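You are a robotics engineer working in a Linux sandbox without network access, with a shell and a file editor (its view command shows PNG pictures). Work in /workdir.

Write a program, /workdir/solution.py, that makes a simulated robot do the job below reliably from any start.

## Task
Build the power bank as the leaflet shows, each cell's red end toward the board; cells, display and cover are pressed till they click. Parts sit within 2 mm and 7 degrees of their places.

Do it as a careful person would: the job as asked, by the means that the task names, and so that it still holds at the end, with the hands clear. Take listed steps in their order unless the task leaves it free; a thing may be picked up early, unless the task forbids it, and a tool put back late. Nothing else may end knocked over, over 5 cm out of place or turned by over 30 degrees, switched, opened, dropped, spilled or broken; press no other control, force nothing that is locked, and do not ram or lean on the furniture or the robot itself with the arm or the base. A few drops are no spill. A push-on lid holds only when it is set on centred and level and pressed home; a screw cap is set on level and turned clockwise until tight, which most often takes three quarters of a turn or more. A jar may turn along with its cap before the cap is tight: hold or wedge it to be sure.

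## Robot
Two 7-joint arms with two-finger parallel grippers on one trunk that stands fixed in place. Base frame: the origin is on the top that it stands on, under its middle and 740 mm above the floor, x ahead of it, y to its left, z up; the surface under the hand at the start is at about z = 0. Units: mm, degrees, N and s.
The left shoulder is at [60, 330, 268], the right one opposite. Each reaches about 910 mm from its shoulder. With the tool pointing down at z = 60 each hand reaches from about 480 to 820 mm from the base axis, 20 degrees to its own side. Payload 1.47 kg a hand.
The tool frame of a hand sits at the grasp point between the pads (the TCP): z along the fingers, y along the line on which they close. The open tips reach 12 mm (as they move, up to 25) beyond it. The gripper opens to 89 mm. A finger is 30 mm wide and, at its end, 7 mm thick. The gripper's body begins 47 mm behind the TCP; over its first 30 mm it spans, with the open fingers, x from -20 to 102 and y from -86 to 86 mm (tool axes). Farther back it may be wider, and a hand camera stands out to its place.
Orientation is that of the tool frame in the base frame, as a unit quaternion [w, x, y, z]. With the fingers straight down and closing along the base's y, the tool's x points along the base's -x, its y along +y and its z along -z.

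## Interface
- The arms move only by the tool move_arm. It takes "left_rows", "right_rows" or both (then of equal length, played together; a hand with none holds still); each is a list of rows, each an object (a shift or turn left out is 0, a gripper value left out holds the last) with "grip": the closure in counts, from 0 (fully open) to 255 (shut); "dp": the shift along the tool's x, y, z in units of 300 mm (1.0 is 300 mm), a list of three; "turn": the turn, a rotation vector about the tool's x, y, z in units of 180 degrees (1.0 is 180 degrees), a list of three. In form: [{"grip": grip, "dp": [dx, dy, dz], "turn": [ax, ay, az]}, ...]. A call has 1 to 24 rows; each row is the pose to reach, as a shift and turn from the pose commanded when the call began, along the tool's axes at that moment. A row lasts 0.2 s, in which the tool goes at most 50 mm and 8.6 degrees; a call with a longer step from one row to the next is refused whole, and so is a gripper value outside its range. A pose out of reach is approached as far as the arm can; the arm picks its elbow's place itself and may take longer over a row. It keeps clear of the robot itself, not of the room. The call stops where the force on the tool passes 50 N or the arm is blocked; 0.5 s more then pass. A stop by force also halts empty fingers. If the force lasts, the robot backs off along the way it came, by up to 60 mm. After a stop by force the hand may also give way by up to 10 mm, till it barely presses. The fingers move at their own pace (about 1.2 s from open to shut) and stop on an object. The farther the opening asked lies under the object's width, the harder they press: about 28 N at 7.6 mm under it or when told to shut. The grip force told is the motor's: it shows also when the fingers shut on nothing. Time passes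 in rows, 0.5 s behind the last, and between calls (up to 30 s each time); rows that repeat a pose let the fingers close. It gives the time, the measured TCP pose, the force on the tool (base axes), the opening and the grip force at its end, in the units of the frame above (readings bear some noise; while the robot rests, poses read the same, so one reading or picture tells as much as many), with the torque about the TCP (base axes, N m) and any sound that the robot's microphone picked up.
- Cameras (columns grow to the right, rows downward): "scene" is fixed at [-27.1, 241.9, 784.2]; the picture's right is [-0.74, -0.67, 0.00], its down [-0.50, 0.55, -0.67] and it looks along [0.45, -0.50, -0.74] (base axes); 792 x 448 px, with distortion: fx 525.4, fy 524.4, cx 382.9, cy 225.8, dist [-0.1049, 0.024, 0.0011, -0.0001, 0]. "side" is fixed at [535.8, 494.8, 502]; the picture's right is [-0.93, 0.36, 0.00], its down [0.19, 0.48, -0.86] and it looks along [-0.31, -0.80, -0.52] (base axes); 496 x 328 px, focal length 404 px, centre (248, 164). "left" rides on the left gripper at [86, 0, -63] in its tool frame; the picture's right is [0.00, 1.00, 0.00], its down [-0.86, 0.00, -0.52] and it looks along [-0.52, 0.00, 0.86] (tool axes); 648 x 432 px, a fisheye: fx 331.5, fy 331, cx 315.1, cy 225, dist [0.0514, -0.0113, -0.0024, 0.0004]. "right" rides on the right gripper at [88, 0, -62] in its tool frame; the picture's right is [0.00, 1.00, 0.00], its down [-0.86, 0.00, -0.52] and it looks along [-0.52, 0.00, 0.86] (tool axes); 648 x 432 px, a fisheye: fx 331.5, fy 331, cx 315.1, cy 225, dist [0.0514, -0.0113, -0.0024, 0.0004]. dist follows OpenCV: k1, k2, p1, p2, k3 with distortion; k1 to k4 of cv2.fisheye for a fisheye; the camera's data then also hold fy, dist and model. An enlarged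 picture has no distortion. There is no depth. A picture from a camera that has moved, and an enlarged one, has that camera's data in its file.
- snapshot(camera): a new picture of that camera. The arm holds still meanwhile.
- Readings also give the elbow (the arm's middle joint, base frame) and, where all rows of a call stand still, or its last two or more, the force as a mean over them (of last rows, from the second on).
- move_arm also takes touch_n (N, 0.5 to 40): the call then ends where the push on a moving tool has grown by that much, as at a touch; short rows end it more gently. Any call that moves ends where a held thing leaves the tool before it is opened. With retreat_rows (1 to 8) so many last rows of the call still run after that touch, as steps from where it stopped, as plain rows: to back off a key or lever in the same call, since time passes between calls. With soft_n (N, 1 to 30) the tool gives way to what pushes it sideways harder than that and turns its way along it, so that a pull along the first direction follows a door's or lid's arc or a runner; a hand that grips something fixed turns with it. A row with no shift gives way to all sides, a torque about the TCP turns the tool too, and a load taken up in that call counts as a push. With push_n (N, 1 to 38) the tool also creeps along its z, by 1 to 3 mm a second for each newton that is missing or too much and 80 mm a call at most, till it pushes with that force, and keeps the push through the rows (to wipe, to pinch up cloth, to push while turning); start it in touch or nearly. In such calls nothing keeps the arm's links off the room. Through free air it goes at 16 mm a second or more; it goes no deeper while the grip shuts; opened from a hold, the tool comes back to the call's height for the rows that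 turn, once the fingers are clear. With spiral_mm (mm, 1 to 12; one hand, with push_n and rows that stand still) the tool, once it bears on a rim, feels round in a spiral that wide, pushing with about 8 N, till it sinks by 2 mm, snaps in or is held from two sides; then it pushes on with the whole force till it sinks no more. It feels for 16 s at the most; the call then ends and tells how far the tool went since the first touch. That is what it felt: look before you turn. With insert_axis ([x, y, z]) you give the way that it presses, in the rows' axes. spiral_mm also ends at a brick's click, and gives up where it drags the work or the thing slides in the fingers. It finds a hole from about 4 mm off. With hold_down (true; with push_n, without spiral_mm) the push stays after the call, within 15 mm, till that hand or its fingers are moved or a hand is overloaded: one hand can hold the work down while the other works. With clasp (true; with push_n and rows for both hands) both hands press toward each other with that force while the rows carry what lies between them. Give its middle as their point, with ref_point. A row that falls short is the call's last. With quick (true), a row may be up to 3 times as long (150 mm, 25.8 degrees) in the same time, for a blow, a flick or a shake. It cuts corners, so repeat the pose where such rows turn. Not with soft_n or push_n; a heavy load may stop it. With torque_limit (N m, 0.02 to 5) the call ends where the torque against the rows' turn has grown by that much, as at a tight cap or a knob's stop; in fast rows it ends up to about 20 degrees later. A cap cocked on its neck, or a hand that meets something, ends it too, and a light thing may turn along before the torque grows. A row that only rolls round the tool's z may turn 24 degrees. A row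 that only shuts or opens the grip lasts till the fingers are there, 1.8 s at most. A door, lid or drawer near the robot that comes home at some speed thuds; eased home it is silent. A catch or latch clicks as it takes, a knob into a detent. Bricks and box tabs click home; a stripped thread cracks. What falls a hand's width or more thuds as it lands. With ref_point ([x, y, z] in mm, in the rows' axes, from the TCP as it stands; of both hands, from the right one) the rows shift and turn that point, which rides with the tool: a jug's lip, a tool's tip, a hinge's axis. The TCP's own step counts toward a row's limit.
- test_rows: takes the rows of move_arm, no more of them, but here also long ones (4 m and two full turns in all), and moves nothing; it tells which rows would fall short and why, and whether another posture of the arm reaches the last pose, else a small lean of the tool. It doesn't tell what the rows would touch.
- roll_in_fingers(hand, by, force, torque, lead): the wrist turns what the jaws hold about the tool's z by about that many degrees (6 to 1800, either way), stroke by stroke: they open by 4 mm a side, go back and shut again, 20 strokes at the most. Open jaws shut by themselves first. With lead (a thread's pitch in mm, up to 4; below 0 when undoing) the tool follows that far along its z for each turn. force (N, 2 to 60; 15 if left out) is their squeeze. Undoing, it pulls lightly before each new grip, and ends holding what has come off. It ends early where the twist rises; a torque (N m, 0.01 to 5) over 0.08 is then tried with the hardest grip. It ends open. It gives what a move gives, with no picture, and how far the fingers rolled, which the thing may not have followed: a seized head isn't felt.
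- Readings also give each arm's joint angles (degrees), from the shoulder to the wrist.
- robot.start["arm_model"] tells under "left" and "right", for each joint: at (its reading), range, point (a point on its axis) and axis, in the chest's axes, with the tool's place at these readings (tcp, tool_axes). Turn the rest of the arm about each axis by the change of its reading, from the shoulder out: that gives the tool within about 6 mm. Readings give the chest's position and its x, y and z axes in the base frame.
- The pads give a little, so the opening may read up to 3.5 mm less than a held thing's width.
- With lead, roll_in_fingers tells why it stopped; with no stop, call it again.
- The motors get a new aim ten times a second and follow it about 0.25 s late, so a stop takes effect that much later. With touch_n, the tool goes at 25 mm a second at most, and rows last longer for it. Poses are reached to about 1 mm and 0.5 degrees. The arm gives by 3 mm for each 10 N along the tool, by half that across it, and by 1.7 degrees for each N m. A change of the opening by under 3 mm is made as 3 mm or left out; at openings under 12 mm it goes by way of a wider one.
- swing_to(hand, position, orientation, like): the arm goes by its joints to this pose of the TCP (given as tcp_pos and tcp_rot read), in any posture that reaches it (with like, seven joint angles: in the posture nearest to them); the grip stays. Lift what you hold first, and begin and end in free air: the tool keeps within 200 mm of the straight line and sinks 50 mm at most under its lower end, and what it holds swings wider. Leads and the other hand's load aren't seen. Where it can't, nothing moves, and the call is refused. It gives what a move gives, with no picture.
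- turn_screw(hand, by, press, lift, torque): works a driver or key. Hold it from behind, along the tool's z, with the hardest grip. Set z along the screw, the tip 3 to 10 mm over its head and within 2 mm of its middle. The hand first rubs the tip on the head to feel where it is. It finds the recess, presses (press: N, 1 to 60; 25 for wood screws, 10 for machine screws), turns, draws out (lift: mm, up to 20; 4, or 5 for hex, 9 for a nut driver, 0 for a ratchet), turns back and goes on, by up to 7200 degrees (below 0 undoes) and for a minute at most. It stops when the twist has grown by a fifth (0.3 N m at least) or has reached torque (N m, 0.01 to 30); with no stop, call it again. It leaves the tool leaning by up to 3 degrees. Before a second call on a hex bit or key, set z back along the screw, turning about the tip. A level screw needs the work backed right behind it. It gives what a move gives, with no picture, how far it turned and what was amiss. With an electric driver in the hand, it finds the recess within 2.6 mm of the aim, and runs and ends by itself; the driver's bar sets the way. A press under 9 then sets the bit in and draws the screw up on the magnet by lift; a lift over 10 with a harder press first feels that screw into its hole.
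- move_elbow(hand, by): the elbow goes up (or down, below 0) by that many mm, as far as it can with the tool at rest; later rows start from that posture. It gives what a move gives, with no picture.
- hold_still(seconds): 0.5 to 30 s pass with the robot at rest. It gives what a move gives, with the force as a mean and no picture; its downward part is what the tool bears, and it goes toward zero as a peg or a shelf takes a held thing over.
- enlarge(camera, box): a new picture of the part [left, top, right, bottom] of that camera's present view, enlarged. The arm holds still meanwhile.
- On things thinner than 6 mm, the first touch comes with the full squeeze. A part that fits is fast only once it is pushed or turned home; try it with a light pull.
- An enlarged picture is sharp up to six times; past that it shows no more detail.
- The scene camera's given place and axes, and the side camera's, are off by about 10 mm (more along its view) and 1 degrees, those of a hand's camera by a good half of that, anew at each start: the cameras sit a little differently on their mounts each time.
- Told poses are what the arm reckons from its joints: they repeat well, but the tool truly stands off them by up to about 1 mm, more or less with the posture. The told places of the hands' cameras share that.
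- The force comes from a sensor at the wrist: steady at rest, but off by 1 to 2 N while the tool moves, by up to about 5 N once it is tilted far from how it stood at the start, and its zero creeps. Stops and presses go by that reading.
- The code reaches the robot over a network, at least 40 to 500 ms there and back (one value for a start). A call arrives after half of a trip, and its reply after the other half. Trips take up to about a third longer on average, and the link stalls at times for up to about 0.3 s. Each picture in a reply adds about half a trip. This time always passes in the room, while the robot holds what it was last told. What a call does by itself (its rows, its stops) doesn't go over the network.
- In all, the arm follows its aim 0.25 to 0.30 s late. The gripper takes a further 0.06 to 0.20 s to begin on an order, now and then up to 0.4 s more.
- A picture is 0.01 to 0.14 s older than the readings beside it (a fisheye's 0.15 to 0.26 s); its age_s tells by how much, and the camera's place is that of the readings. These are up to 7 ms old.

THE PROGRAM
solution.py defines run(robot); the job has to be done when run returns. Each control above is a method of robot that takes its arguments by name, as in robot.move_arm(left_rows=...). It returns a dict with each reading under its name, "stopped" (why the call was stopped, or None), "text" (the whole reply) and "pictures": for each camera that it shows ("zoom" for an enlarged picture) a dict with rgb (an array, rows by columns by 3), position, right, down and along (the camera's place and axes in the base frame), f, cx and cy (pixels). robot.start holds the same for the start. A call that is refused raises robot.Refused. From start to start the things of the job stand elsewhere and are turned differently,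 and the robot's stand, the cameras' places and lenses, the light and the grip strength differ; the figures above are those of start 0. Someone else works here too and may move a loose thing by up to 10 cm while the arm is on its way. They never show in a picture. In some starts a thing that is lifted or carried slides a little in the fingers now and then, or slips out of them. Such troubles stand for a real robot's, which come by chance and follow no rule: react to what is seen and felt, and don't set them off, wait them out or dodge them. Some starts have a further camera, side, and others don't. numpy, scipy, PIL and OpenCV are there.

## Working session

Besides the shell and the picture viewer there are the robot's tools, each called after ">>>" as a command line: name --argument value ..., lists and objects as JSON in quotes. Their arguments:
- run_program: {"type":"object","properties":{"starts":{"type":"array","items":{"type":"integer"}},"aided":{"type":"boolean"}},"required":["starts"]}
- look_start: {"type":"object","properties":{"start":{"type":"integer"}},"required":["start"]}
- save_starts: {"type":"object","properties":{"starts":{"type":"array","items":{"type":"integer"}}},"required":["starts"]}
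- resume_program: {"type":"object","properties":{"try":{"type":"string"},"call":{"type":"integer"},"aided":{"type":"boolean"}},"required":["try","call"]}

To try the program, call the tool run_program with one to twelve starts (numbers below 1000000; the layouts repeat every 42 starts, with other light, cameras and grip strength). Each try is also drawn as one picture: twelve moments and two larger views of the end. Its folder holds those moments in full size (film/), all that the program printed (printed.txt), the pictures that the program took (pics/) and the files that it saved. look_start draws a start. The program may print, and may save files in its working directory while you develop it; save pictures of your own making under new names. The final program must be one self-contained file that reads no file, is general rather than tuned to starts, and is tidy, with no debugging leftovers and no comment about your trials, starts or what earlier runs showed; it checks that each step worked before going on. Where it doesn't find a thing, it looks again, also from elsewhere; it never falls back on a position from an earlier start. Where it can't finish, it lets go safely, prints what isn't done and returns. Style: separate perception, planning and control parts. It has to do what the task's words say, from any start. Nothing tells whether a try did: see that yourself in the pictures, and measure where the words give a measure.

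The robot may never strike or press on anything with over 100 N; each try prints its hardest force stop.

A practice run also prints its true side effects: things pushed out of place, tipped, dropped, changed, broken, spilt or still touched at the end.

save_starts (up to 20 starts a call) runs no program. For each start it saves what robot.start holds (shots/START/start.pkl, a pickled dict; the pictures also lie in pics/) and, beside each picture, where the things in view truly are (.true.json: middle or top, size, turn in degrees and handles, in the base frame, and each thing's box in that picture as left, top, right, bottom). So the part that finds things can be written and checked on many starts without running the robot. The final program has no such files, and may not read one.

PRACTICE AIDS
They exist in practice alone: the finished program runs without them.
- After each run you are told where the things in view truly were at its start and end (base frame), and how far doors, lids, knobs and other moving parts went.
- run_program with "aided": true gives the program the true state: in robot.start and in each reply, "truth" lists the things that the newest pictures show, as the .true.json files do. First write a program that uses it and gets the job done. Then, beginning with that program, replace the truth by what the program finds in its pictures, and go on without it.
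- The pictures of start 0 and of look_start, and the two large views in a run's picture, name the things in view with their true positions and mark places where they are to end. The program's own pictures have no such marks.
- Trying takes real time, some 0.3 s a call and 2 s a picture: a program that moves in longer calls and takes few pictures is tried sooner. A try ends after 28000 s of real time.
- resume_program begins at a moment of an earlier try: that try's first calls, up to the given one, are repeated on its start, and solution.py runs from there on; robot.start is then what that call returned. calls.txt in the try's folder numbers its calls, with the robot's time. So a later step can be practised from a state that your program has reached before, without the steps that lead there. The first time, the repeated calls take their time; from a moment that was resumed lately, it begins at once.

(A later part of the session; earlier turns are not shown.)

```bash
cd /workdir && cat src/f_arm.py src/g_plan.py
```

```text
# ======================================================================== planning

class Arm:
    """Kinematics of one arm. Joint angles come in batches, one posture a row."""

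    def __init__(self, start, side):
        model = start['arm_model'][side]
        chest = pose(start['chest position'], np.array(start['chest axes']).T)
        points, axes = apply(chest, model['point']), unit(model['axis']) @ chest[:3, :3].T
        tool = chest @ pose(model['tcp'], Rotation.from_matrix(np.array(model['tool_axes']).T).as_matrix())
        self.limits = np.array(model['range'], float)
        self._set_chain(points, axes, tool)
        links = self.links(-np.array([model['at']], float))[0]
        self._set_chain(np.array([apply(link, p) for link, p in zip(links, points)]),
                        np.array([link[:3, :3] @ a for link, a in zip(links, axes)]), links[6] @ tool)
        self.shoulder = self.points[0]
        self.signs = np.sign(self.axes[:, 1] + self.axes[:, 2])

    def _set_chain(self, points, axes, tool):
        self.points, self.axes, self.tool = points, axes, tool
        self._twists = np.zeros((7, 4, 4))
        for twist, p, (x, y, z) in zip(self._twists, points, axes):
            twist[:3, :3] = (0, -z, y), (z, 0, -x), (-y, x, 0)
            twist[:3, 3] = -twist[:3, :3] @ p
        self._squares = self._twists @ self._twists

    def links(self, angles):
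        """How each link has moved from where it is when all joints read zero."""
        a = np.radians(angles)[..., None, None]
        result = np.eye(4) + np.sin(a) * self._twists + (1 - np.cos(a)) * self._squares
        for joint in range(1, 7):
            result[:, joint] = result[:, joint - 1] @ result[:, joint]
        return result

    def tools(self, angles):
        return self.links(angles)[:, 6] @ self.tool

    def step(self, angles, targets, damping=1e-4):
        """One least joint step toward the tool poses, as the arm takes it; and the gaps before it."""
        links = self.links(angles)
        tools = links[:, 6] @ self.tool
        axes = np.einsum('njab,jb->nja', links[..., :3, :3], self.axes)
        points = np.einsum('njab,jb->nja', links[..., :3, :3], self.points) + links[..., :3, 3]
        slopes = np.concatenate([np.cross(axes, tools[:, None, :3, 3] - points) / 300, axes], axis=2)
        turns = Rotation.from_matrix(targets[:, :3, :3] @ tools[:, :3, :3].transpose(0, 2, 1)).as_rotvec()
        gaps = np.c_[(targets[:, :3, 3] - tools[:, :3, 3]) / 300, turns]
        normal = slopes.transpose(0, 2, 1) @ slopes + damping * np.eye(6)
        change = np.degrees(slopes @ np.linalg.solve(normal, gaps[..., None]))[..., 0]
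        change *= 30 / np.maximum(np.abs(change).max(axis=1, keepdims=True), 30)
        return angles + change, 300 * np.linalg.norm(gaps, axis=1)

    def solve(self, seeds, targets, rounds=25):
        """Postures near the seeds that reach the tool poses, and which of them do."""
        angles = np.array(seeds, float)
        targets = np.broadcast_to(targets, (len(angles), 4, 4))
        for _ in range(rounds):
            angles, gaps = self.step(angles, targets, 2e-3)
            angles[:, ::2] = wrap(angles[:, ::2])
        return angles, gaps < 0.5

    def room_to_limits(self, angles):
        return np.minimum(angles - self.limits[:, 0], self.limits[:, 1] - angles).min(axis=-1)

    def follow(self, angles, paths, slack=0.0):
        """The postures along paths of tool poses (path, step, 4, 4), and which paths the arm can keep to."""
        postures, kept = np.empty((*paths.shape[:2], 7)), np.ones(len(paths), bool)
        angles = np.broadcast_to(angles, (len(paths), 7))
        for index in range(paths.shape[1]):
            after, gaps = self.step(self.step(angles, paths[:, index])[0], paths[:, index])
            kept &= (gaps < 7 + slack) & (np.abs(after - angles).max(axis=1) < 22 + slack)
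            postures[:, index] = angles = after
        return postures, kept


def spheres_along(a, b, radius, count):
    return np.c_[np.linspace(a, b, count), np.full(count, radius)]


# Spheres round the links, by link, from the shoulder with all joints at zero.
LINK_SPHERES = {0: spheres_along((0, 0, -250), (0, 0, 0), 54, 7),
                1: np.r_[spheres_along((0, 65, 0), (0, 65, 130), 52, 4), [(0, 0, 170, 50)]],
                2: spheres_along((10, 0, 220), (52, 0, 293), 52, 2),
                3: np.r_[spheres_along((52, -70, 293), (0, -65, 370), 52, 2), [(-25, -20, 430, 52)]],
                4: [(-25, 0, 500, 46), (-25, -35, 570, 44), (-25, -35, 635, 42)],
                5: [(-25, 0, 635, 42), (-63, 0, 645, 46), (-101, 0, 635, 46), (-101, 0, 690, 42)]}
DOWN = np.diag([-1.0, 1.0, -1.0])
OPEN = 89.0
CARRY = 22.0    # how far over its place a part is lifted or brought


def tip_reach(width):
    """How far the finger tips reach beyond the TCP; they swing on an arc."""
    return np.sqrt(55 ** 2 - (width / 2 - 9) ** 2) - 30.05


def hand_spheres(width):
    """Points on the fingers and spheres round the rest of the hand, in the tool frame."""
    half, tip = width / 2, tip_reach(width)
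    one_side = [(x, half + y, tip + z, 0) for x in np.linspace(-15, 15, 5) for y, z in ((0, 0), (7, 0))]
    one_side += [(x, half + 13, tip + z, 0) for x in (-15, 0, 15) for z in (-11, -30)]
    one_side += [(0, half + 17, tip - 48, 17), (0, 39 + 0.37 * width, -36 - 0.33 * width, 18),
                 (0, 24, -72, 33), (0, 10, -115, 39), (95, 11, -66, 15)]
    middle = [(0, 0, -172, 55), (-40, 0, -94, 26), (-40, 0, -112, 26), (94, 0, -83, 24), (62, 0, -105, 20)]
    return np.r_[one_side, np.multiply(one_side, (1, -1, 1, 1)), middle]


def course_of(tool):
    """A tool pose as position, heading and lean (about the base's x and y), which blend well."""
    axis = np.cross((0, 0, -1), tool[:3, 2])
    lean = unit(axis) * np.degrees(np.arctan2(np.linalg.norm(axis), -tool[2, 2]))
    return np.r_[tool[:3, 3], yaw_of(rotvec(-lean) @ tool[:3, :3] @ DOWN), lean[:2]]


def poses_of(courses):
    courses = np.atleast_2d(courses)
    result = np.tile(np.eye(4), (len(courses), 1, 1))
    result[:, :3, :3] = rotvec(courses[:, [4, 5, 3]] * (1, 1, 0)) @ rotvec(courses[:, [3]] * (0, 0, 1)) @ DOWN
    result[:, :3, 3] = courses[:, :3]
    return result


def path_through(courses, stride=30.0, turn=7.0):
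    """Tool poses, one a row, from the first course through the others."""
    steps = [courses[0]]
    for a, b in zip(courses[:-1], courses[1:]):
        count = max(np.linalg.norm((b - a)[:3]) / stride, np.linalg.norm((b - a)[3:]) / turn)
        steps.extend(np.linspace(a, b, int(np.ceil(count - 1e-3)) + 1)[1:])
    return poses_of(np.array(steps))


def courses_through(*tools):
    """The courses of tool poses, each reached from the last by the shorter turn."""
    courses = np.array([course_of(tool) for tool in tools])
    courses[:, 3] = np.unwrap(courses[:, 3], period=360)
    return courses


def straight_path(start, goal, stride=30.0):
    return path_through(courses_through(start, goal), stride)


@dataclass(eq=False)
class Load:
    """What moves with the tool: the fingers' opening and perhaps a part, placed in the tool frame."""
    width: float
    shape: Shape = None
    place: np.ndarray = None

    def spheres(self):
        points = np.zeros((0, 3)) if self.shape is None else apply(self.place, self.shape.outline())
        return np.r_[hand_spheres(self.width), np.c_[points, np.zeros(len(points))]]


class Room:
    """The bench with its walls, the robot's own stand, the resting arm and the leaflet."""
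    SIDE_WALL = -500.0

    def __init__(self, own_base, other_base):
        self.own_base, self.other_base = own_base[:2], other_base[:2]
        self.leaflet = None

    def gap(self, points):
        """Distance of points from all that stands fast, but for the table top and the arm in use."""
        x, y, z = np.moveaxis(points, -1, 0)
        gaps = [y - self.SIDE_WALL - 3,
                np.maximum(np.hypot(x, y) - 62, z - 80),
                box_distance(points, np.eye(4), (-92, -36, 72), (92, 36, 122)),
                segment_distance(points, (0, 0, 110), (-170, 0, 820)) - 28,
                np.linalg.norm(points[..., :2] - self.other_base, axis=-1) - 125,
                np.maximum(self.other_base[1] - 45 - y, 320 - z)]
        if self.leaflet is None:
            return np.min([*gaps, np.maximum(415 - x, 415 - x + (z - 10) * 0.73) * 0.8, 575 - x], axis=0)
        back_wall = self.leaflet.pose[0, 3] + Leaflet.high[1] - 45 * (z > 240)
        return np.min([*gaps, self.leaflet.gap(points) - 4, back_wall - x], axis=0)

    def base_gap(self, points):
        """Distance of points from the flange of the arm in use."""
        return np.maximum(np.linalg.norm(points[..., :2] - self.own_base, axis=-1) - 68, points[..., 2] - 18)

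    def guard_gap(self, points):
        """Distance of points from the room that the arm keeps free round its own foot."""
        return segment_distance(points - np.r_[self.own_base, 0], (16.5, 0, 57), (16.5, 0, 81)) - 71


@dataclass
class Move:
    """One move of a plan: through free air, or straight."""
    goal: np.ndarray
    load: Load
    things: tuple = ()
    free: bool = False


@dataclass
class Beginning:
    """The posture from which a plan begins, and whether the arm has to swing into it first."""
    angles: np.ndarray
    tool: np.ndarray
    swing: bool = False


class Planner:
    """Finds ways on which the arm, the hand and what it holds stay clear of everything."""
    HUB = np.array([335.0, -50.0, 100.0])
    VIAS = ((330, -150), (360, -280), (270, -120), (420, -400))
    SWIVELS = (15, -20, 50, -55, 85)
    JOINT_MARGINS = (7, 7, 7, 4, 7, 7, 8)

    def __init__(self, arm, room):
        self.arm, self.room = arm, room
        self.owners = np.array([link for link, group in LINK_SPHERES.items() for _ in group])
        spheres = np.concatenate(list(LINK_SPHERES.values()))
        self.centres, self.radii = spheres[:, :3] + arm.shoulder, spheres[:, 3]
        # At the hub the arm can change its posture while the hand stays nearly in place.
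        hub = poses_of(np.r_[self.HUB, 180 + self.bearing(self.HUB), 0, 0])
        self.hub = hub[0]
        self.hub_postures = [arm.solve(self.seeds(hub, swivel), hub)[0][0] for swivel in self.SWIVELS]

    def bearing(self, points):
        away = np.asarray(points)[..., :2] - self.arm.shoulder[:2]
        return np.degrees(np.arctan2(away[..., 1], away[..., 0]))

    # ---- clearances; each is a margin that must not fall below zero

    def hand_margins(self, tools, load, things):
        """Margins of the hand's spheres at tool poses (..., 4, 4), and their places."""
        spheres = load.spheres()
        points = spheres[:, :3] @ np.swapaxes(tools[..., :3, :3], -1, -2) + tools[..., None, :3, 3]
        gaps = np.minimum(self.room.gap(points), self.room.base_gap(points))
        hand = np.arange(len(spheres)) < len(hand_spheres(load.width))
        gaps = np.where(hand, np.minimum(gaps, self.room.guard_gap(points)), gaps)
        low = hand & (points[..., 2] - spheres[:, 3] < 60)
        if low.any():
            near = points[low]
            gaps[low] = np.min([gaps[low], near[:, 2] - 1.2, *(thing.gap(near) - 0.8 for thing in things)], axis=0)
        return gaps - spheres[:, 3] + 8 * ~hand, points

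    def margins(self, postures, load, things, slack=0.0):
        """Margins of the hand, the links and the joints in postures (n, 7); the hand gets little of the slack."""
        links = self.arm.links(postures)
        hand, points = self.hand_margins(links[:, 6] @ self.arm.tool, load, things)
        moved = links[:, self.owners]
        centres = np.einsum('nsab,sb->nsa', moved[..., :3, :3], self.centres) + moved[..., :3, 3]
        walls = (self.room.gap(centres) - self.radii - np.where(self.owners <= 3, 22, 8))[:, self.owners > 0]
        inner, outer = self.owners <= 1, self.owners >= 4
        ends = np.concatenate([points, centres[:, outer]], axis=1)
        sizes = np.r_[load.spheres()[:, 3] + 12, self.radii[outer] + np.where(self.owners[outer] == 4, 28, 12)]
        own = np.min([np.linalg.norm(ends - centre[:, None], axis=-1) - radius for centre, radius
                      in zip(centres[:, inner].swapaxes(0, 1), self.radii[inner])], axis=0) - sizes
        joints = np.minimum(postures - self.arm.limits[:, 0], self.arm.limits[:, 1] - postures) - self.JOINT_MARGINS
        # With the upper arm upright and the elbow bent sideways, the arm's choice can't be foreseen.
        singular = np.hypot(postures[:, [1]], np.abs(postures[:, [2]]) - 90) - 16
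        return np.concatenate([hand + slack / 4, *(part + slack for part in (walls, own, joints, singular))], axis=1)

    def first_clear(self, angles, paths, load, things=(), slack=0.0):
        """The first of the paths that is clear and the posture at its end, or None.

        A margin that is short already at the start must not grow shorter."""
        length = max(map(len, paths))
        padded = np.array([path[np.minimum(np.arange(length), len(path) - 1)] for path in paths])
        postures, kept = self.arm.follow(angles, padded, slack)
        kept &= self.arm.room_to_limits(postures).min(axis=1) > 0
        for path, along in zip(itertools.compress(paths, kept), postures[kept]):
            margins = self.margins(along[:len(path)], load, things, slack)
            if np.all(margins >= np.minimum(margins[0], 0) - 0.5):
                return path, along[-1]
        return None

    # ---- ways through free air

    def lifted(self, tool, load, height):
        spheres = load.spheres()
        lowest = np.min(apply(tool, spheres[:, :3])[:, 2] - spheres[:, 3])
        return course_of(raised(tool, max(0.0, height - lowest)))

    def way(self, angles, start, goal, load, things, slack=0.0):
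        """A clear path to the goal: up, across (straight or by the middle of the bench), down."""
        height = max([32.0, *(thing.top + 9 for thing in things)])
        begin, end = course_of(start), course_of(goal)
        a, b = self.lifted(start, load, height), self.lifted(goal, load, height)
        # Where the arm has no room to rise straight up, it rises away from its foot or toward the hub.
        asides = (0, 0), 45 * unit(a[:2] - self.arm.shoulder[:2]), 45 * unit(self.HUB[:2] - a[:2])
        rise = self.first_clear(angles, [path_through([begin, a + np.r_[aside, 0, 0, 0, 0]]) for aside in asides],
                                load, things, slack)
        if rise is None:
            return None
        a[:2] = rise[0][-1, :2, 3]
        short = wrap(b[3] - a[3])
        direct, detours = [], [[] for _ in self.VIAS]
        for turn in (short, short - np.copysign(360, short)):
            b[3] = end[3] = a[3] + turn
            direct.append([begin, a, b.copy(), end.copy()])
            for paths, via in zip(detours, self.VIAS):
                for turned, leaned in itertools.product(((0.5, 0.5), (0, 1), (1, 1), (0, 0)), (0, 1)):
                    middle = [np.r_[via, max(a[2], b[2]), a[3] + share * turn, leaned * near[4:]]
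                              for share, near in zip(turned, (a, b))]
                    paths.append([begin, a, *middle, b.copy(), end.copy()])
        for group in (direct, *detours):
            paths = [self.kept_high(path_through(courses), load, height, start, goal) for courses in group]
            found = self.first_clear(angles, paths, load, things, slack)
            if found:
                return found
        return None

    @staticmethod
    def kept_high(path, load, height, start, goal):
        """The path raised wherever a turn of the hand would dip its load, but for over its two ends."""
        spheres = load.spheres()
        lowest = np.min(path[:, 2, :3] @ spheres[:, :3].T + path[:, 2, 3:] - spheres[:, 3], axis=1)
        away = np.min([np.abs(path - end)[:, :2].max(axis=(1, 2)) for end in (start, goal)], axis=0) > 1e-3
        path[:, 2, 3] += away * np.maximum(height - lowest, 0)
        return path

    def path_for(self, angles, start, move, slack=0.0):
        if move.free:
            return self.way(angles, start, move.goal, move.load, move.things, slack)
        return self.first_clear(angles, [straight_path(start, move.goal, 12.0)], move.load, move.things, slack)

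    def rehearse(self, angles, start, moves, slack=0.0):
        """The posture after these moves, made one after the other; None if the arm can't make them."""
        for move in moves:
            found = self.path_for(angles, start, move, slack)
            if found is None:
                return None
            angles, start = found[1], move.goal
        return angles

    # ---- postures

    def seeds(self, tools, swivel):
        """Rough postures for tool poses, with the elbow swung round by so much."""
        bearing = self.bearing(tools[:, :3, 3])
        heading = np.degrees(np.arctan2(-tools[:, 1, 0], -tools[:, 0, 0]))
        angles = np.tile([0.0, 0, swivel, 130, 0, 50, 0], (len(tools), 1))
        angles[:, 0], angles[:, 6] = bearing - swivel, wrap(180 + bearing - heading)
        return angles * self.arm.signs

    def reachable(self, tools, load):
        """For each tool pose and swivel: whether a clear posture reaches it."""
        result = np.zeros((len(tools), len(self.SWIVELS)), bool)
        for index, swivel in enumerate(self.SWIVELS):
            angles, reached = self.arm.solve(self.seeds(tools, swivel), tools)
            result[:, index] = reached & (self.margins(angles, load, ()).min(axis=1) >= 0)
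        return result

    def beginnings(self, here, swivels):
        """Where a plan may begin: as the arm stands, or at the hub in one of the given swivels."""
        return [here, *(Beginning(angles, self.hub, True) for angles in itertools.compress(self.hub_postures, swivels))]

    def first_possible(self, here, choices):
        """The beginning and the index of the first list of moves that can be made, else None."""
        swivels = [self.reachable(moves[-1].goal[None], moves[-1].load)[0] for moves in choices]
        for stay in (True, False):
            for index, moves in enumerate(choices):
                for begin in self.beginnings(here, swivels[index]) if swivels[index].any() else ():
                    if begin.swing != stay and self.rehearse(begin.angles, begin.tool, moves) is not None:
                        return begin, index
        return None
```

```bash
cd /workdir && cat src/h_grips.py src/i_hand.py
```

```text
@dataclass(eq=False)
class Grip:
    """A tool pose that takes a part, and where the part then is in the tool frame."""
    hold: Hold
    tool: np.ndarray
    place: np.ndarray
    opening: float
    cost: float

    @property
    def hover(self):
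        return nudged(self.tool, (0, 0, -55, 0, 0, 0))


def skewed_extent(shape, hold, skew):
    """How much farther a part reaches toward each finger when the hand is skewed against it."""
    half, length = hold.width / 2, shape.high[1 if hold.turn else 0]
    c, s = np.cos(np.radians(skew)), abs(np.sin(np.radians(skew)))
    return round(min(half * c + length * s, (half + 15 * s) / c) - half)


def all_grips(thing, tool_now, limit):
    """The grips of a thing up to a cost, the plainest first; of equals, the one that the tool turns less for."""
    grips, shape = [], thing.shape
    for hold in shape.holds:
        back, across = pose((0, 0, -tip_reach(hold.width))), rot('z', hold.turn)
        askew = [(rot('x', roll) @ rot('z', skew), abs(roll) * (1 if roll in shape.rolls else 5) + 2 * abs(skew),
                  skewed_extent(shape, hold, skew)) for roll in hold.rolls for skew in hold.skews]
        for pitch, flip in itertools.product(np.arange(-hold.pitch, hold.pitch + 1, 10), (0, 180)):
            lean = rot('y', pitch)
            rotation = across @ lean @ rot('z', flip) @ DOWN
            # A leaning finger holds with its lower corner, which therefore comes near the middle.
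            corner = 15 * np.sign(pitch) * (max(0.0, 1 - abs(pitch) / 40) * np.eye(3)[0] - lean[:, 0])
            sink = min(0.07 * abs(pitch), 2.4) * (shape.low[2] < 0)
            for (rank, level), offset in itertools.product(enumerate(hold.levels), hold.offsets):
                tool = pose(across @ (corner + (offset, 0, level - sink)), rotation) @ back
                cost = hold.cost + 0.4 * abs(offset - hold.offsets[0]) + 0.6 * abs(pitch) + 5 * rank
                # The shutting fingers turn a skewed part about this point, till it is square to them.
                pivot, place = np.array((0 if hold.turn else offset, 0, 0)), inverse(tool)
                grips += [Grip(hold, thing.pose @ pose(pivot - turn @ pivot, turn) @ tool, place,
                               hold.width + 2 * (play + wider), cost + more + tight)
                          for turn, more, wider in askew for play, tight in ((5.5, 0), (2.7, 7))
                          if cost + more + tight <= limit]
    return sorted(grips, key=lambda grip: grip.cost - grip.tool[:3, 0] @ tool_now[:3, 0])


def clear_grips(planner, grips, others):
    """Those of the grips for which the hand has room, each with the swivels that reach it."""
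    for first in range(0, len(grips), 120):
        batch, found = grips[first:first + 120], []
        for opening in {grip.opening for grip in batch}:
            group, load = [grip for grip in batch if grip.opening == opening], Load(opening)
            margins = planner.hand_margins(np.array([grip.tool for grip in group]), load, others)[0]
            group = list(itertools.compress(group, margins.min(axis=1) >= 0))
            if group:
                found += zip(group, planner.reachable(np.array([grip.tool for grip in group]), load))
        yield from sorted((entry for entry in found if entry[1].any()), key=lambda entry: batch.index(entry[0]))


def release_width(width):
    return width + 4.5


def seat_releases(planner, load, seat, things):
    """Tool poses from which the held part can be let go onto its seat, the gentlest first."""
    shape, found = load.shape, []
    falls = np.arange(0, shape.drop + 0.1, 0.5)
    for roll in shape.rolls:
        tools = np.array([seat @ pose((0, 0, shape.proud + fall), rot('x', roll)) @ inverse(load.place)
                          for fall in falls])
        clear = planner.hand_margins(tools, Load(release_width(load.width)), things)[0].min(axis=1) >= 0
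        if clear.any():
            found.append((falls[clear][0] + 0.5 * abs(roll), tools[clear][0]))
    return [tool for _, tool in sorted(found, key=lambda entry: entry[0])]


def free_places(planner, thing, others, ground):
    """Poses at which a thing could lie well in reach and well apart from the others; on even ground first."""
    shape, spots = thing.shape, np.mgrid[160:460:20, -330:30:20].reshape(2, -1).T
    radii = np.linalg.norm(spots - planner.arm.shoulder[:2], axis=1)
    footprint = patch('', (shape.low[0] - 4, shape.high[0] + 4), (shape.low[1] - 12, shape.high[1] + 12), 0, (13, 5))[1]
    found = []
    for (x, y), turn in itertools.product(spots[(radii > 280) & (radii < 440)], (0, 30, -30, 60, -60, 90, -90, 180)):
        place = flat_pose(x, y, 1.5 - shape.low[2], yaw_of(thing.pose) + turn)
        points = apply(place, footprint)
        if all(other.gap(points).min() > 12 for other in others) and planner.room.gap(points).min() > 70:
            evenness = ground.evenness(points[thing.gap(points) > 10])
            found.append((distance(place, thing.pose) + 0.3 * abs(turn) - 3000 * min(evenness, 0.97), place))
    return [place for _, place in sorted(found, key=lambda entry: entry[0])]


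def lies_on(part, case):
    """Whether some of a part is over the case."""
    points = apply(inverse(case.pose), np.r_[part.outline(), [part.middle]])
    return bool(np.any(np.all(np.abs(points[:, :2]) < np.array(case.shape.high[:2]) - 2, axis=1)))


def pick_moves(thing, grip, others):
    empty, held = Load(grip.opening), Load(grip.hold.width, thing.shape, grip.place)
    return [Move(grip.hover, empty, (thing, *others), free=True), Move(grip.tool, empty, others),
            Move(raised(grip.tool, CARRY), held, others)]


def place_moves(load, release, others):
    return [Move(raised(release, 40), load, others, free=True), Move(release, load, others)]


@dataclass
class Transfer:
    begin: Beginning
    grip: Grip
    release: np.ndarray


def plan_transfer(planner, here, thing, grips, others, releases, hovering):
    """A way to take a thing by one of the grips and bring it to one of releases(load).

    A hand that hovers already keeps its posture, and may use up some of the margins left for the unforeseen."""
    tried, slack = [], 5.0 * hovering
    for grip, swivels in clear_grips(planner, grips, others):
        if sum(angle_between(grip.tool, tool) < 1 for tool in tried) >= 2:
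            continue
        load = Load(grip.hold.width, thing.shape, grip.place)
        goals = releases(load)[:24]
        if len(goals):
            goals = list(itertools.compress(goals, planner.reachable(np.array(goals), load).any(axis=1)))[:3]
        if not goals:
            continue
        for begin in [here] if hovering else planner.beginnings(here, swivels):
            angles = planner.rehearse(begin.angles, begin.tool, pick_moves(thing, grip, others), slack)
            for goal in goals if angles is not None else ():
                lifted = raised(grip.tool, CARRY)
                if planner.rehearse(angles, lifted, place_moves(load, goal, others), slack) is not None:
                    return Transfer(begin, grip, goal)
        tried.append(grip.tool)
        if len(tried) > 30:
            break
    return None


def press_poses(thing, tool_now, lean):
    """Tool poses that put the shut finger tips on the middle of a part; along it and least turned first.

    A leaning hand presses with the lower corner of its tips."""
    top = thing.pose @ pose((0, 0, thing.shape.high[2]))
    tools = [top @ pose(rotation=rot('z', turn) @ rot('y', pitch) @ DOWN) @ pose((15 * np.sign(pitch), 0, -tip_reach(0)))
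             for turn in range(0, 360, 30) for pitch in {lean, -lean}]
    return sorted(tools, key=lambda tool: -tool[:3, 0] @ tool_now[:3, 0] - 9 * abs(tool[:3, 0] @ top[:3, 0]))


def workable(planner, place, lean):
    """Whether the hand can bring every part to a case at this pose and press it, leaning no more than so."""
    for shape, seat in STEPS:
        part = Thing(shape, place @ seat)
        grips = all_grips(part, planner.hub, 0.6 * lean + 1)
        if (next(clear_grips(planner, grips, ()), None) is None
                or not planner.reachable(np.array(press_poses(part, planner.hub, lean)), Load(0)).any()):
            return False
    return True


def look_pose(mount, point, distance_mm, heading, pitch=0.0, roll=0.0):
    """The tool pose from which the camera (at 'mount' in the tool frame) has a point in its middle."""
    rotation = rot('z', heading) @ DOWN @ rot('y', pitch) @ rot('x', roll)
    return pose(point - rotation @ apply(mount, (0, 0, distance_mm)), rotation)


def looks_at(planner, mount, load, point, distance_mm):
    """The tool poses in reach from which the camera sees a point; the plainest first."""
    tools = np.array([look_pose(mount, point, distance_mm, 180 + planner.bearing(point) + turn, pitch, roll)
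                      for pitch, roll in ((0, 0), (20, 0), (5, 20), (5, -20), (-15, 0), (35, 0))
                      for turn in (0, 35, -35, 70, -70, 105, -105, 140, -140)])
    return tools[planner.reachable(tools, load).any(axis=1)]


def most_varied(tools, count):
    """Some of the tool poses that differ most in their turn, in the order of their headings."""
    chosen = list(tools[:1])
    while len(chosen) < min(count, len(tools)):
        ways = np.array([np.r_[tool[:3, 0], 3 * tool[:3, 2]] for tool in (*chosen, *tools)])
        gaps = np.linalg.norm(ways[len(chosen):, None] - ways[:len(chosen)], axis=-1).min(axis=1)
        chosen.append(tools[gaps.argmax()])
    return sorted(chosen, key=lambda tool: wrap(course_of(tool)[3] - course_of(tools[0])[3]))


def vantage(planner, bearing, radius, height, pitch):
    """A tool pose high over the bench, with the camera on the side away from the arm's base."""
    x, y, _ = planner.arm.shoulder + rot('z', bearing) @ (radius, 0, 0)
    return pose((x, y, height), rot('z', bearing + 180) @ DOWN @ rot('y', pitch))


# ======================================================================== control

class Trouble(Exception):
    """Something didn't go as planned; the step begins again with a fresh look, at the thing if one is named."""

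    def __init__(self, message, thing=None, weight=1):
        super().__init__(message)
        self.thing, self.weight = thing, weight


class Hand:
    """One hand with its camera: its last readings, its moves and its pictures."""

    def __init__(self, robot, side):
        self.robot, self.side = robot, side
        self.camera, self.clicks, self.settled = Camera(), 0, True
        self._read(robot.start)
        self.lens = View(robot.snapshot(camera=side)['pictures'][side], self.camera)
        self.mount = inverse(self.pose) @ self.lens.told

    def _read(self, reply):
        w, x, y, z = reply[self.side + '_tcp_rot']
        self.pose = pose(reply[self.side + '_tcp_pos'], Rotation.from_quat((x, y, z, w)).as_matrix())
        self.angles = np.array(reply[self.side + '_joint angles'], float)
        self.force = np.array(reply[self.side + '_wrist_force'], float)
        self.width, self.stopped = reply[self.side + '_width'], reply['stopped']
        self.clicks += any(word in str(reply.get('heard')) for word in ('snap', 'click'))

    def _call(self, control, **arguments):
        self.settled = False
        try:
            self._read(control(**arguments))
        except self.robot.Refused as refusal:
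            raise Trouble(f'the robot refused a move: {refusal}') from None

    def _rows(self, rows, **options):
        self._call(self.robot.move_arm, **{self.side + '_rows': rows}, **options)

    def run(self, path, **options):
        """Go along tool poses that begin at the present one; tells whether nothing stopped the hand."""
        for first in range(1, len(path), 24):
            goals = path[first:first + 24]
            steps = [difference(self.pose, goal) for goal in goals]
            self._rows([{'dp': (step[:3] / 300).tolist(), 'turn': (step[3:] / 180).tolist()} for step in steps],
                       **options)
            if self.stopped or distance(self.pose, goals[-1]) > 8 or angle_between(self.pose, goals[-1]) > 4:
                return False
        return True

    def set_width(self, width):
        self._rows([{'grip': int(np.clip(round(255 * (1 - width / OPEN)), 0, 255))}])

    def swing(self, tool, angles):
        x, y, z, w = Rotation.from_matrix(tool[:3, :3]).as_quat().tolist()
        self._call(self.robot.swing_to, hand=self.side, position=tool[:3, 3].tolist(),
                   orientation=[w, x, y, z], like=angles.tolist())

    def settle(self):
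        if not self.settled:
            self._call(self.robot.hold_still, seconds=0.5)
            self.settled = True

    def _view(self, picture):
        view, half, tip = View(picture, self.camera), self.width / 2, tip_reach(self.width)
        for sign in (-1, 1):
            for inner, outer, low, high in ((1.2, 13, -40, tip + 1), (1.2, 36, -60, tip - 30)):
                ys = sorted((sign * (half + inner), sign * (half + outer)))
                view.blockers.append((self.pose, (-16.5, ys[0], low), (16.5, ys[1], high)))
        view.blockers.append((self.pose, (-21, -60, -120), (21, 60, -44)))
        return view

    def snapshot(self):
        self.settle()
        return self._view(self.robot.snapshot(camera=self.side)['pictures'][self.side])

    def zoom(self, points, margin=6.0):
        """An enlarged picture round some points, which has 'margin' mm to spare; None if they're out of view."""
        self.settle()
        eye = nudged(self.pose @ self.mount, self.camera.error)
        pixels = self.lens.project(points, eye)
        spare = margin * self.lens.focal[0] / np.linalg.norm(np.mean(points, axis=0) - eye[:3, 3])
        low, high = np.maximum(pixels.min(axis=0) - spare, 0), np.minimum(pixels.max(axis=0) + spare, self.lens.size)
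        if np.any(high - low < 8):
            return None
        size = np.minimum(max(108, *(high - low)), self.lens.size)
        corner = np.clip((low + high - size) / 2, 0, self.lens.size - size)
        box = np.r_[corner, corner + size].tolist()
        return self._view(self.robot.enlarge(camera=self.side, box=box)['pictures']['zoom'])


def park(hand, arm):
    """Raise the hand that isn't needed and swing it out to its own side."""
    begin = course_of(hand.pose)
    away = begin[:2] - arm.shoulder[:2]
    bearing, goal = np.degrees(np.arctan2(away[1], away[0])), 25.0
    courses = [begin, np.r_[begin[:2] - 40 * unit(away), max(begin[2], 380), begin[3:]]]
    for share in (0.33, 0.67, 1):
        turn = share * (goal - bearing)
        radius = (1 - share) * (np.linalg.norm(away) - 40) + share * 330
        place = arm.shoulder + rot('z', bearing + turn) @ (radius, 0, 0)
        courses.append(np.r_[place[:2], 400, begin[3] + turn, 0, 0])
    return hand.run(path_through(courses))


class Pilot:
    """Moves the working hand along planned ways and knows what it holds."""
    PIECE = 10     # rows after which the arm's posture is checked
    SLACK = 5.0    # how much of the planner's margins may be used up on the way

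    def __init__(self, hand, planner):
        self.hand, self.planner = hand, planner
        self.held = None

    @property
    def load(self):
        return self.held or Load(self.hand.width)

    @property
    def carried(self):
        return Thing(self.held.shape, self.hand.pose @ self.held.place)

    @property
    def here(self):
        return Beginning(self.hand.angles, self.hand.pose)

    def make(self, move):
        """Make a move piece by piece, and plan anew if the arm takes a posture from which the rest isn't clear."""
        hand, planner, path = self.hand, self.planner, None
        for _ in range(40):
            if path is None or not planner.first_clear(hand.angles, [path], move.load, move.things, self.SLACK):
                found = (planner.path_for(hand.angles, hand.pose, move)
                         or planner.path_for(hand.angles, hand.pose, move, self.SLACK))
                if found is None:
                    break
                path = found[0]
            self.follow(path[:self.PIECE + 1])
            path = path[self.PIECE:]
            if len(path) < 2:
                return
        raise Trouble('there is no clear way')

    def follow(self, path):
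        arrived = self.hand.run(path)
        self.check_hold()
        if not arrived:
            raise Trouble(self.hand.stopped or 'the arm fell short')

    def slide(self, goal, stride):
        self.follow(straight_path(self.hand.pose, goal, stride))

    def begin(self, begin, things):
        """Take up a posture. The arm leaves out a small change of it, so that goes by way of another one."""
        hand = self.hand
        if begin.swing:
            self.make(Move(raised(begin.tool, 50), self.load, things, free=True))
            if np.abs(hand.angles - begin.angles).max() < 20:
                hand.swing(hand.pose, max(self.planner.hub_postures[:3], key=lambda to: abs(to[2] - hand.angles[2])))
            hand.swing(begin.tool, begin.angles)
            self.check_hold()

    def go_to_any(self, goals, things):
        """Go through free air to the first of these tool poses that can be reached; tells whether one could."""
        choices = [[Move(goal, self.load, things, free=True)] for goal in goals]
        found = self.planner.first_possible(self.here, choices)
        if found:
            self.begin(found[0], things)
            self.make(choices[found[1]][0])
        return found is not None

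    def open_to(self, width, things):
        """Move the empty fingers; where they have no room for that, over the middle of the bench."""
        if abs(self.hand.width - width) > 1.5:
            if self.planner.hand_margins(self.hand.pose, Load(width), things)[0].min() < -1:
                self.make(Move(self.planner.hub, self.load, things, free=True))
            self.hand.set_width(width)

    def feel_to(self, goal, force, stride=2.0):
        """Go straight toward a pose until something is touched; tells how many mm are left."""
        self.hand.run(straight_path(self.hand.pose, goal, stride), touch_n=force)
        self.check_hold()
        return distance(self.hand.pose, goal) if self.hand.stopped else 0.0

    def back_off(self, length=45.0):
        """Draw the hand back as far as the arm has room: along the fingers if it is empty, else straight up."""
        tool = self.hand.pose
        path = straight_path(tool, raised(tool, length) if self.held else nudged(tool, (0, 0, -length, 0, 0, 0)), 8.0)
        while len(path) > 1 and not self.planner.first_clear(self.hand.angles, [path], self.load, (), self.SLACK):
            path = path[:-1]
        self.follow(path)

    def holds(self, width):
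        return -3.5 < self.hand.width - width < 2.0

    def close_on(self, thing, grip):
        """From near the hover pose: go down round the thing and shut the fingers on it."""
        hand, approach = self.hand, [nudged(grip.tool, (0, 0, -back, 0, 0, 0)) for back in (37, 22)]
        if abs(hand.width - grip.opening) > 1.5:
            hand.set_width(grip.opening)
        self.follow(path_through(courses_through(hand.pose, *approach), 12.0))
        if self.feel_to(grip.tool, 4.0, 2.5) > 2.5:
            raise Trouble(f'the fingers met something on the way to the {thing.shape.name}', thing)
        reached = hand.pose
        hand.set_width(grip.hold.width - 9)
        if not self.holds(grip.hold.width):
            shut = hand.width
            hand.set_width(grip.opening)
            raise Trouble(f'the fingers shut at {shut:.0f} mm, not on the {thing.shape.name}', thing)
        short = difference(reached, grip.tool)[:3] * (1, 0, 1)
        self.held = Load(grip.hold.width, thing.shape, shifted(grip.place, short))

    def check_hold(self):
        if self.held and not self.holds(self.held.width):
            lost, self.held = self.carried, None
            raise Trouble(f'the {lost.shape.name} slipped out of the fingers', lost)

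    def let_go(self):
        """Open the fingers a little and draw them back; gives the thing as it was left."""
        thing = self.carried
        self.hand.set_width(release_width(self.held.width))
        self.held = None
        self.back_off()
        return thing
```

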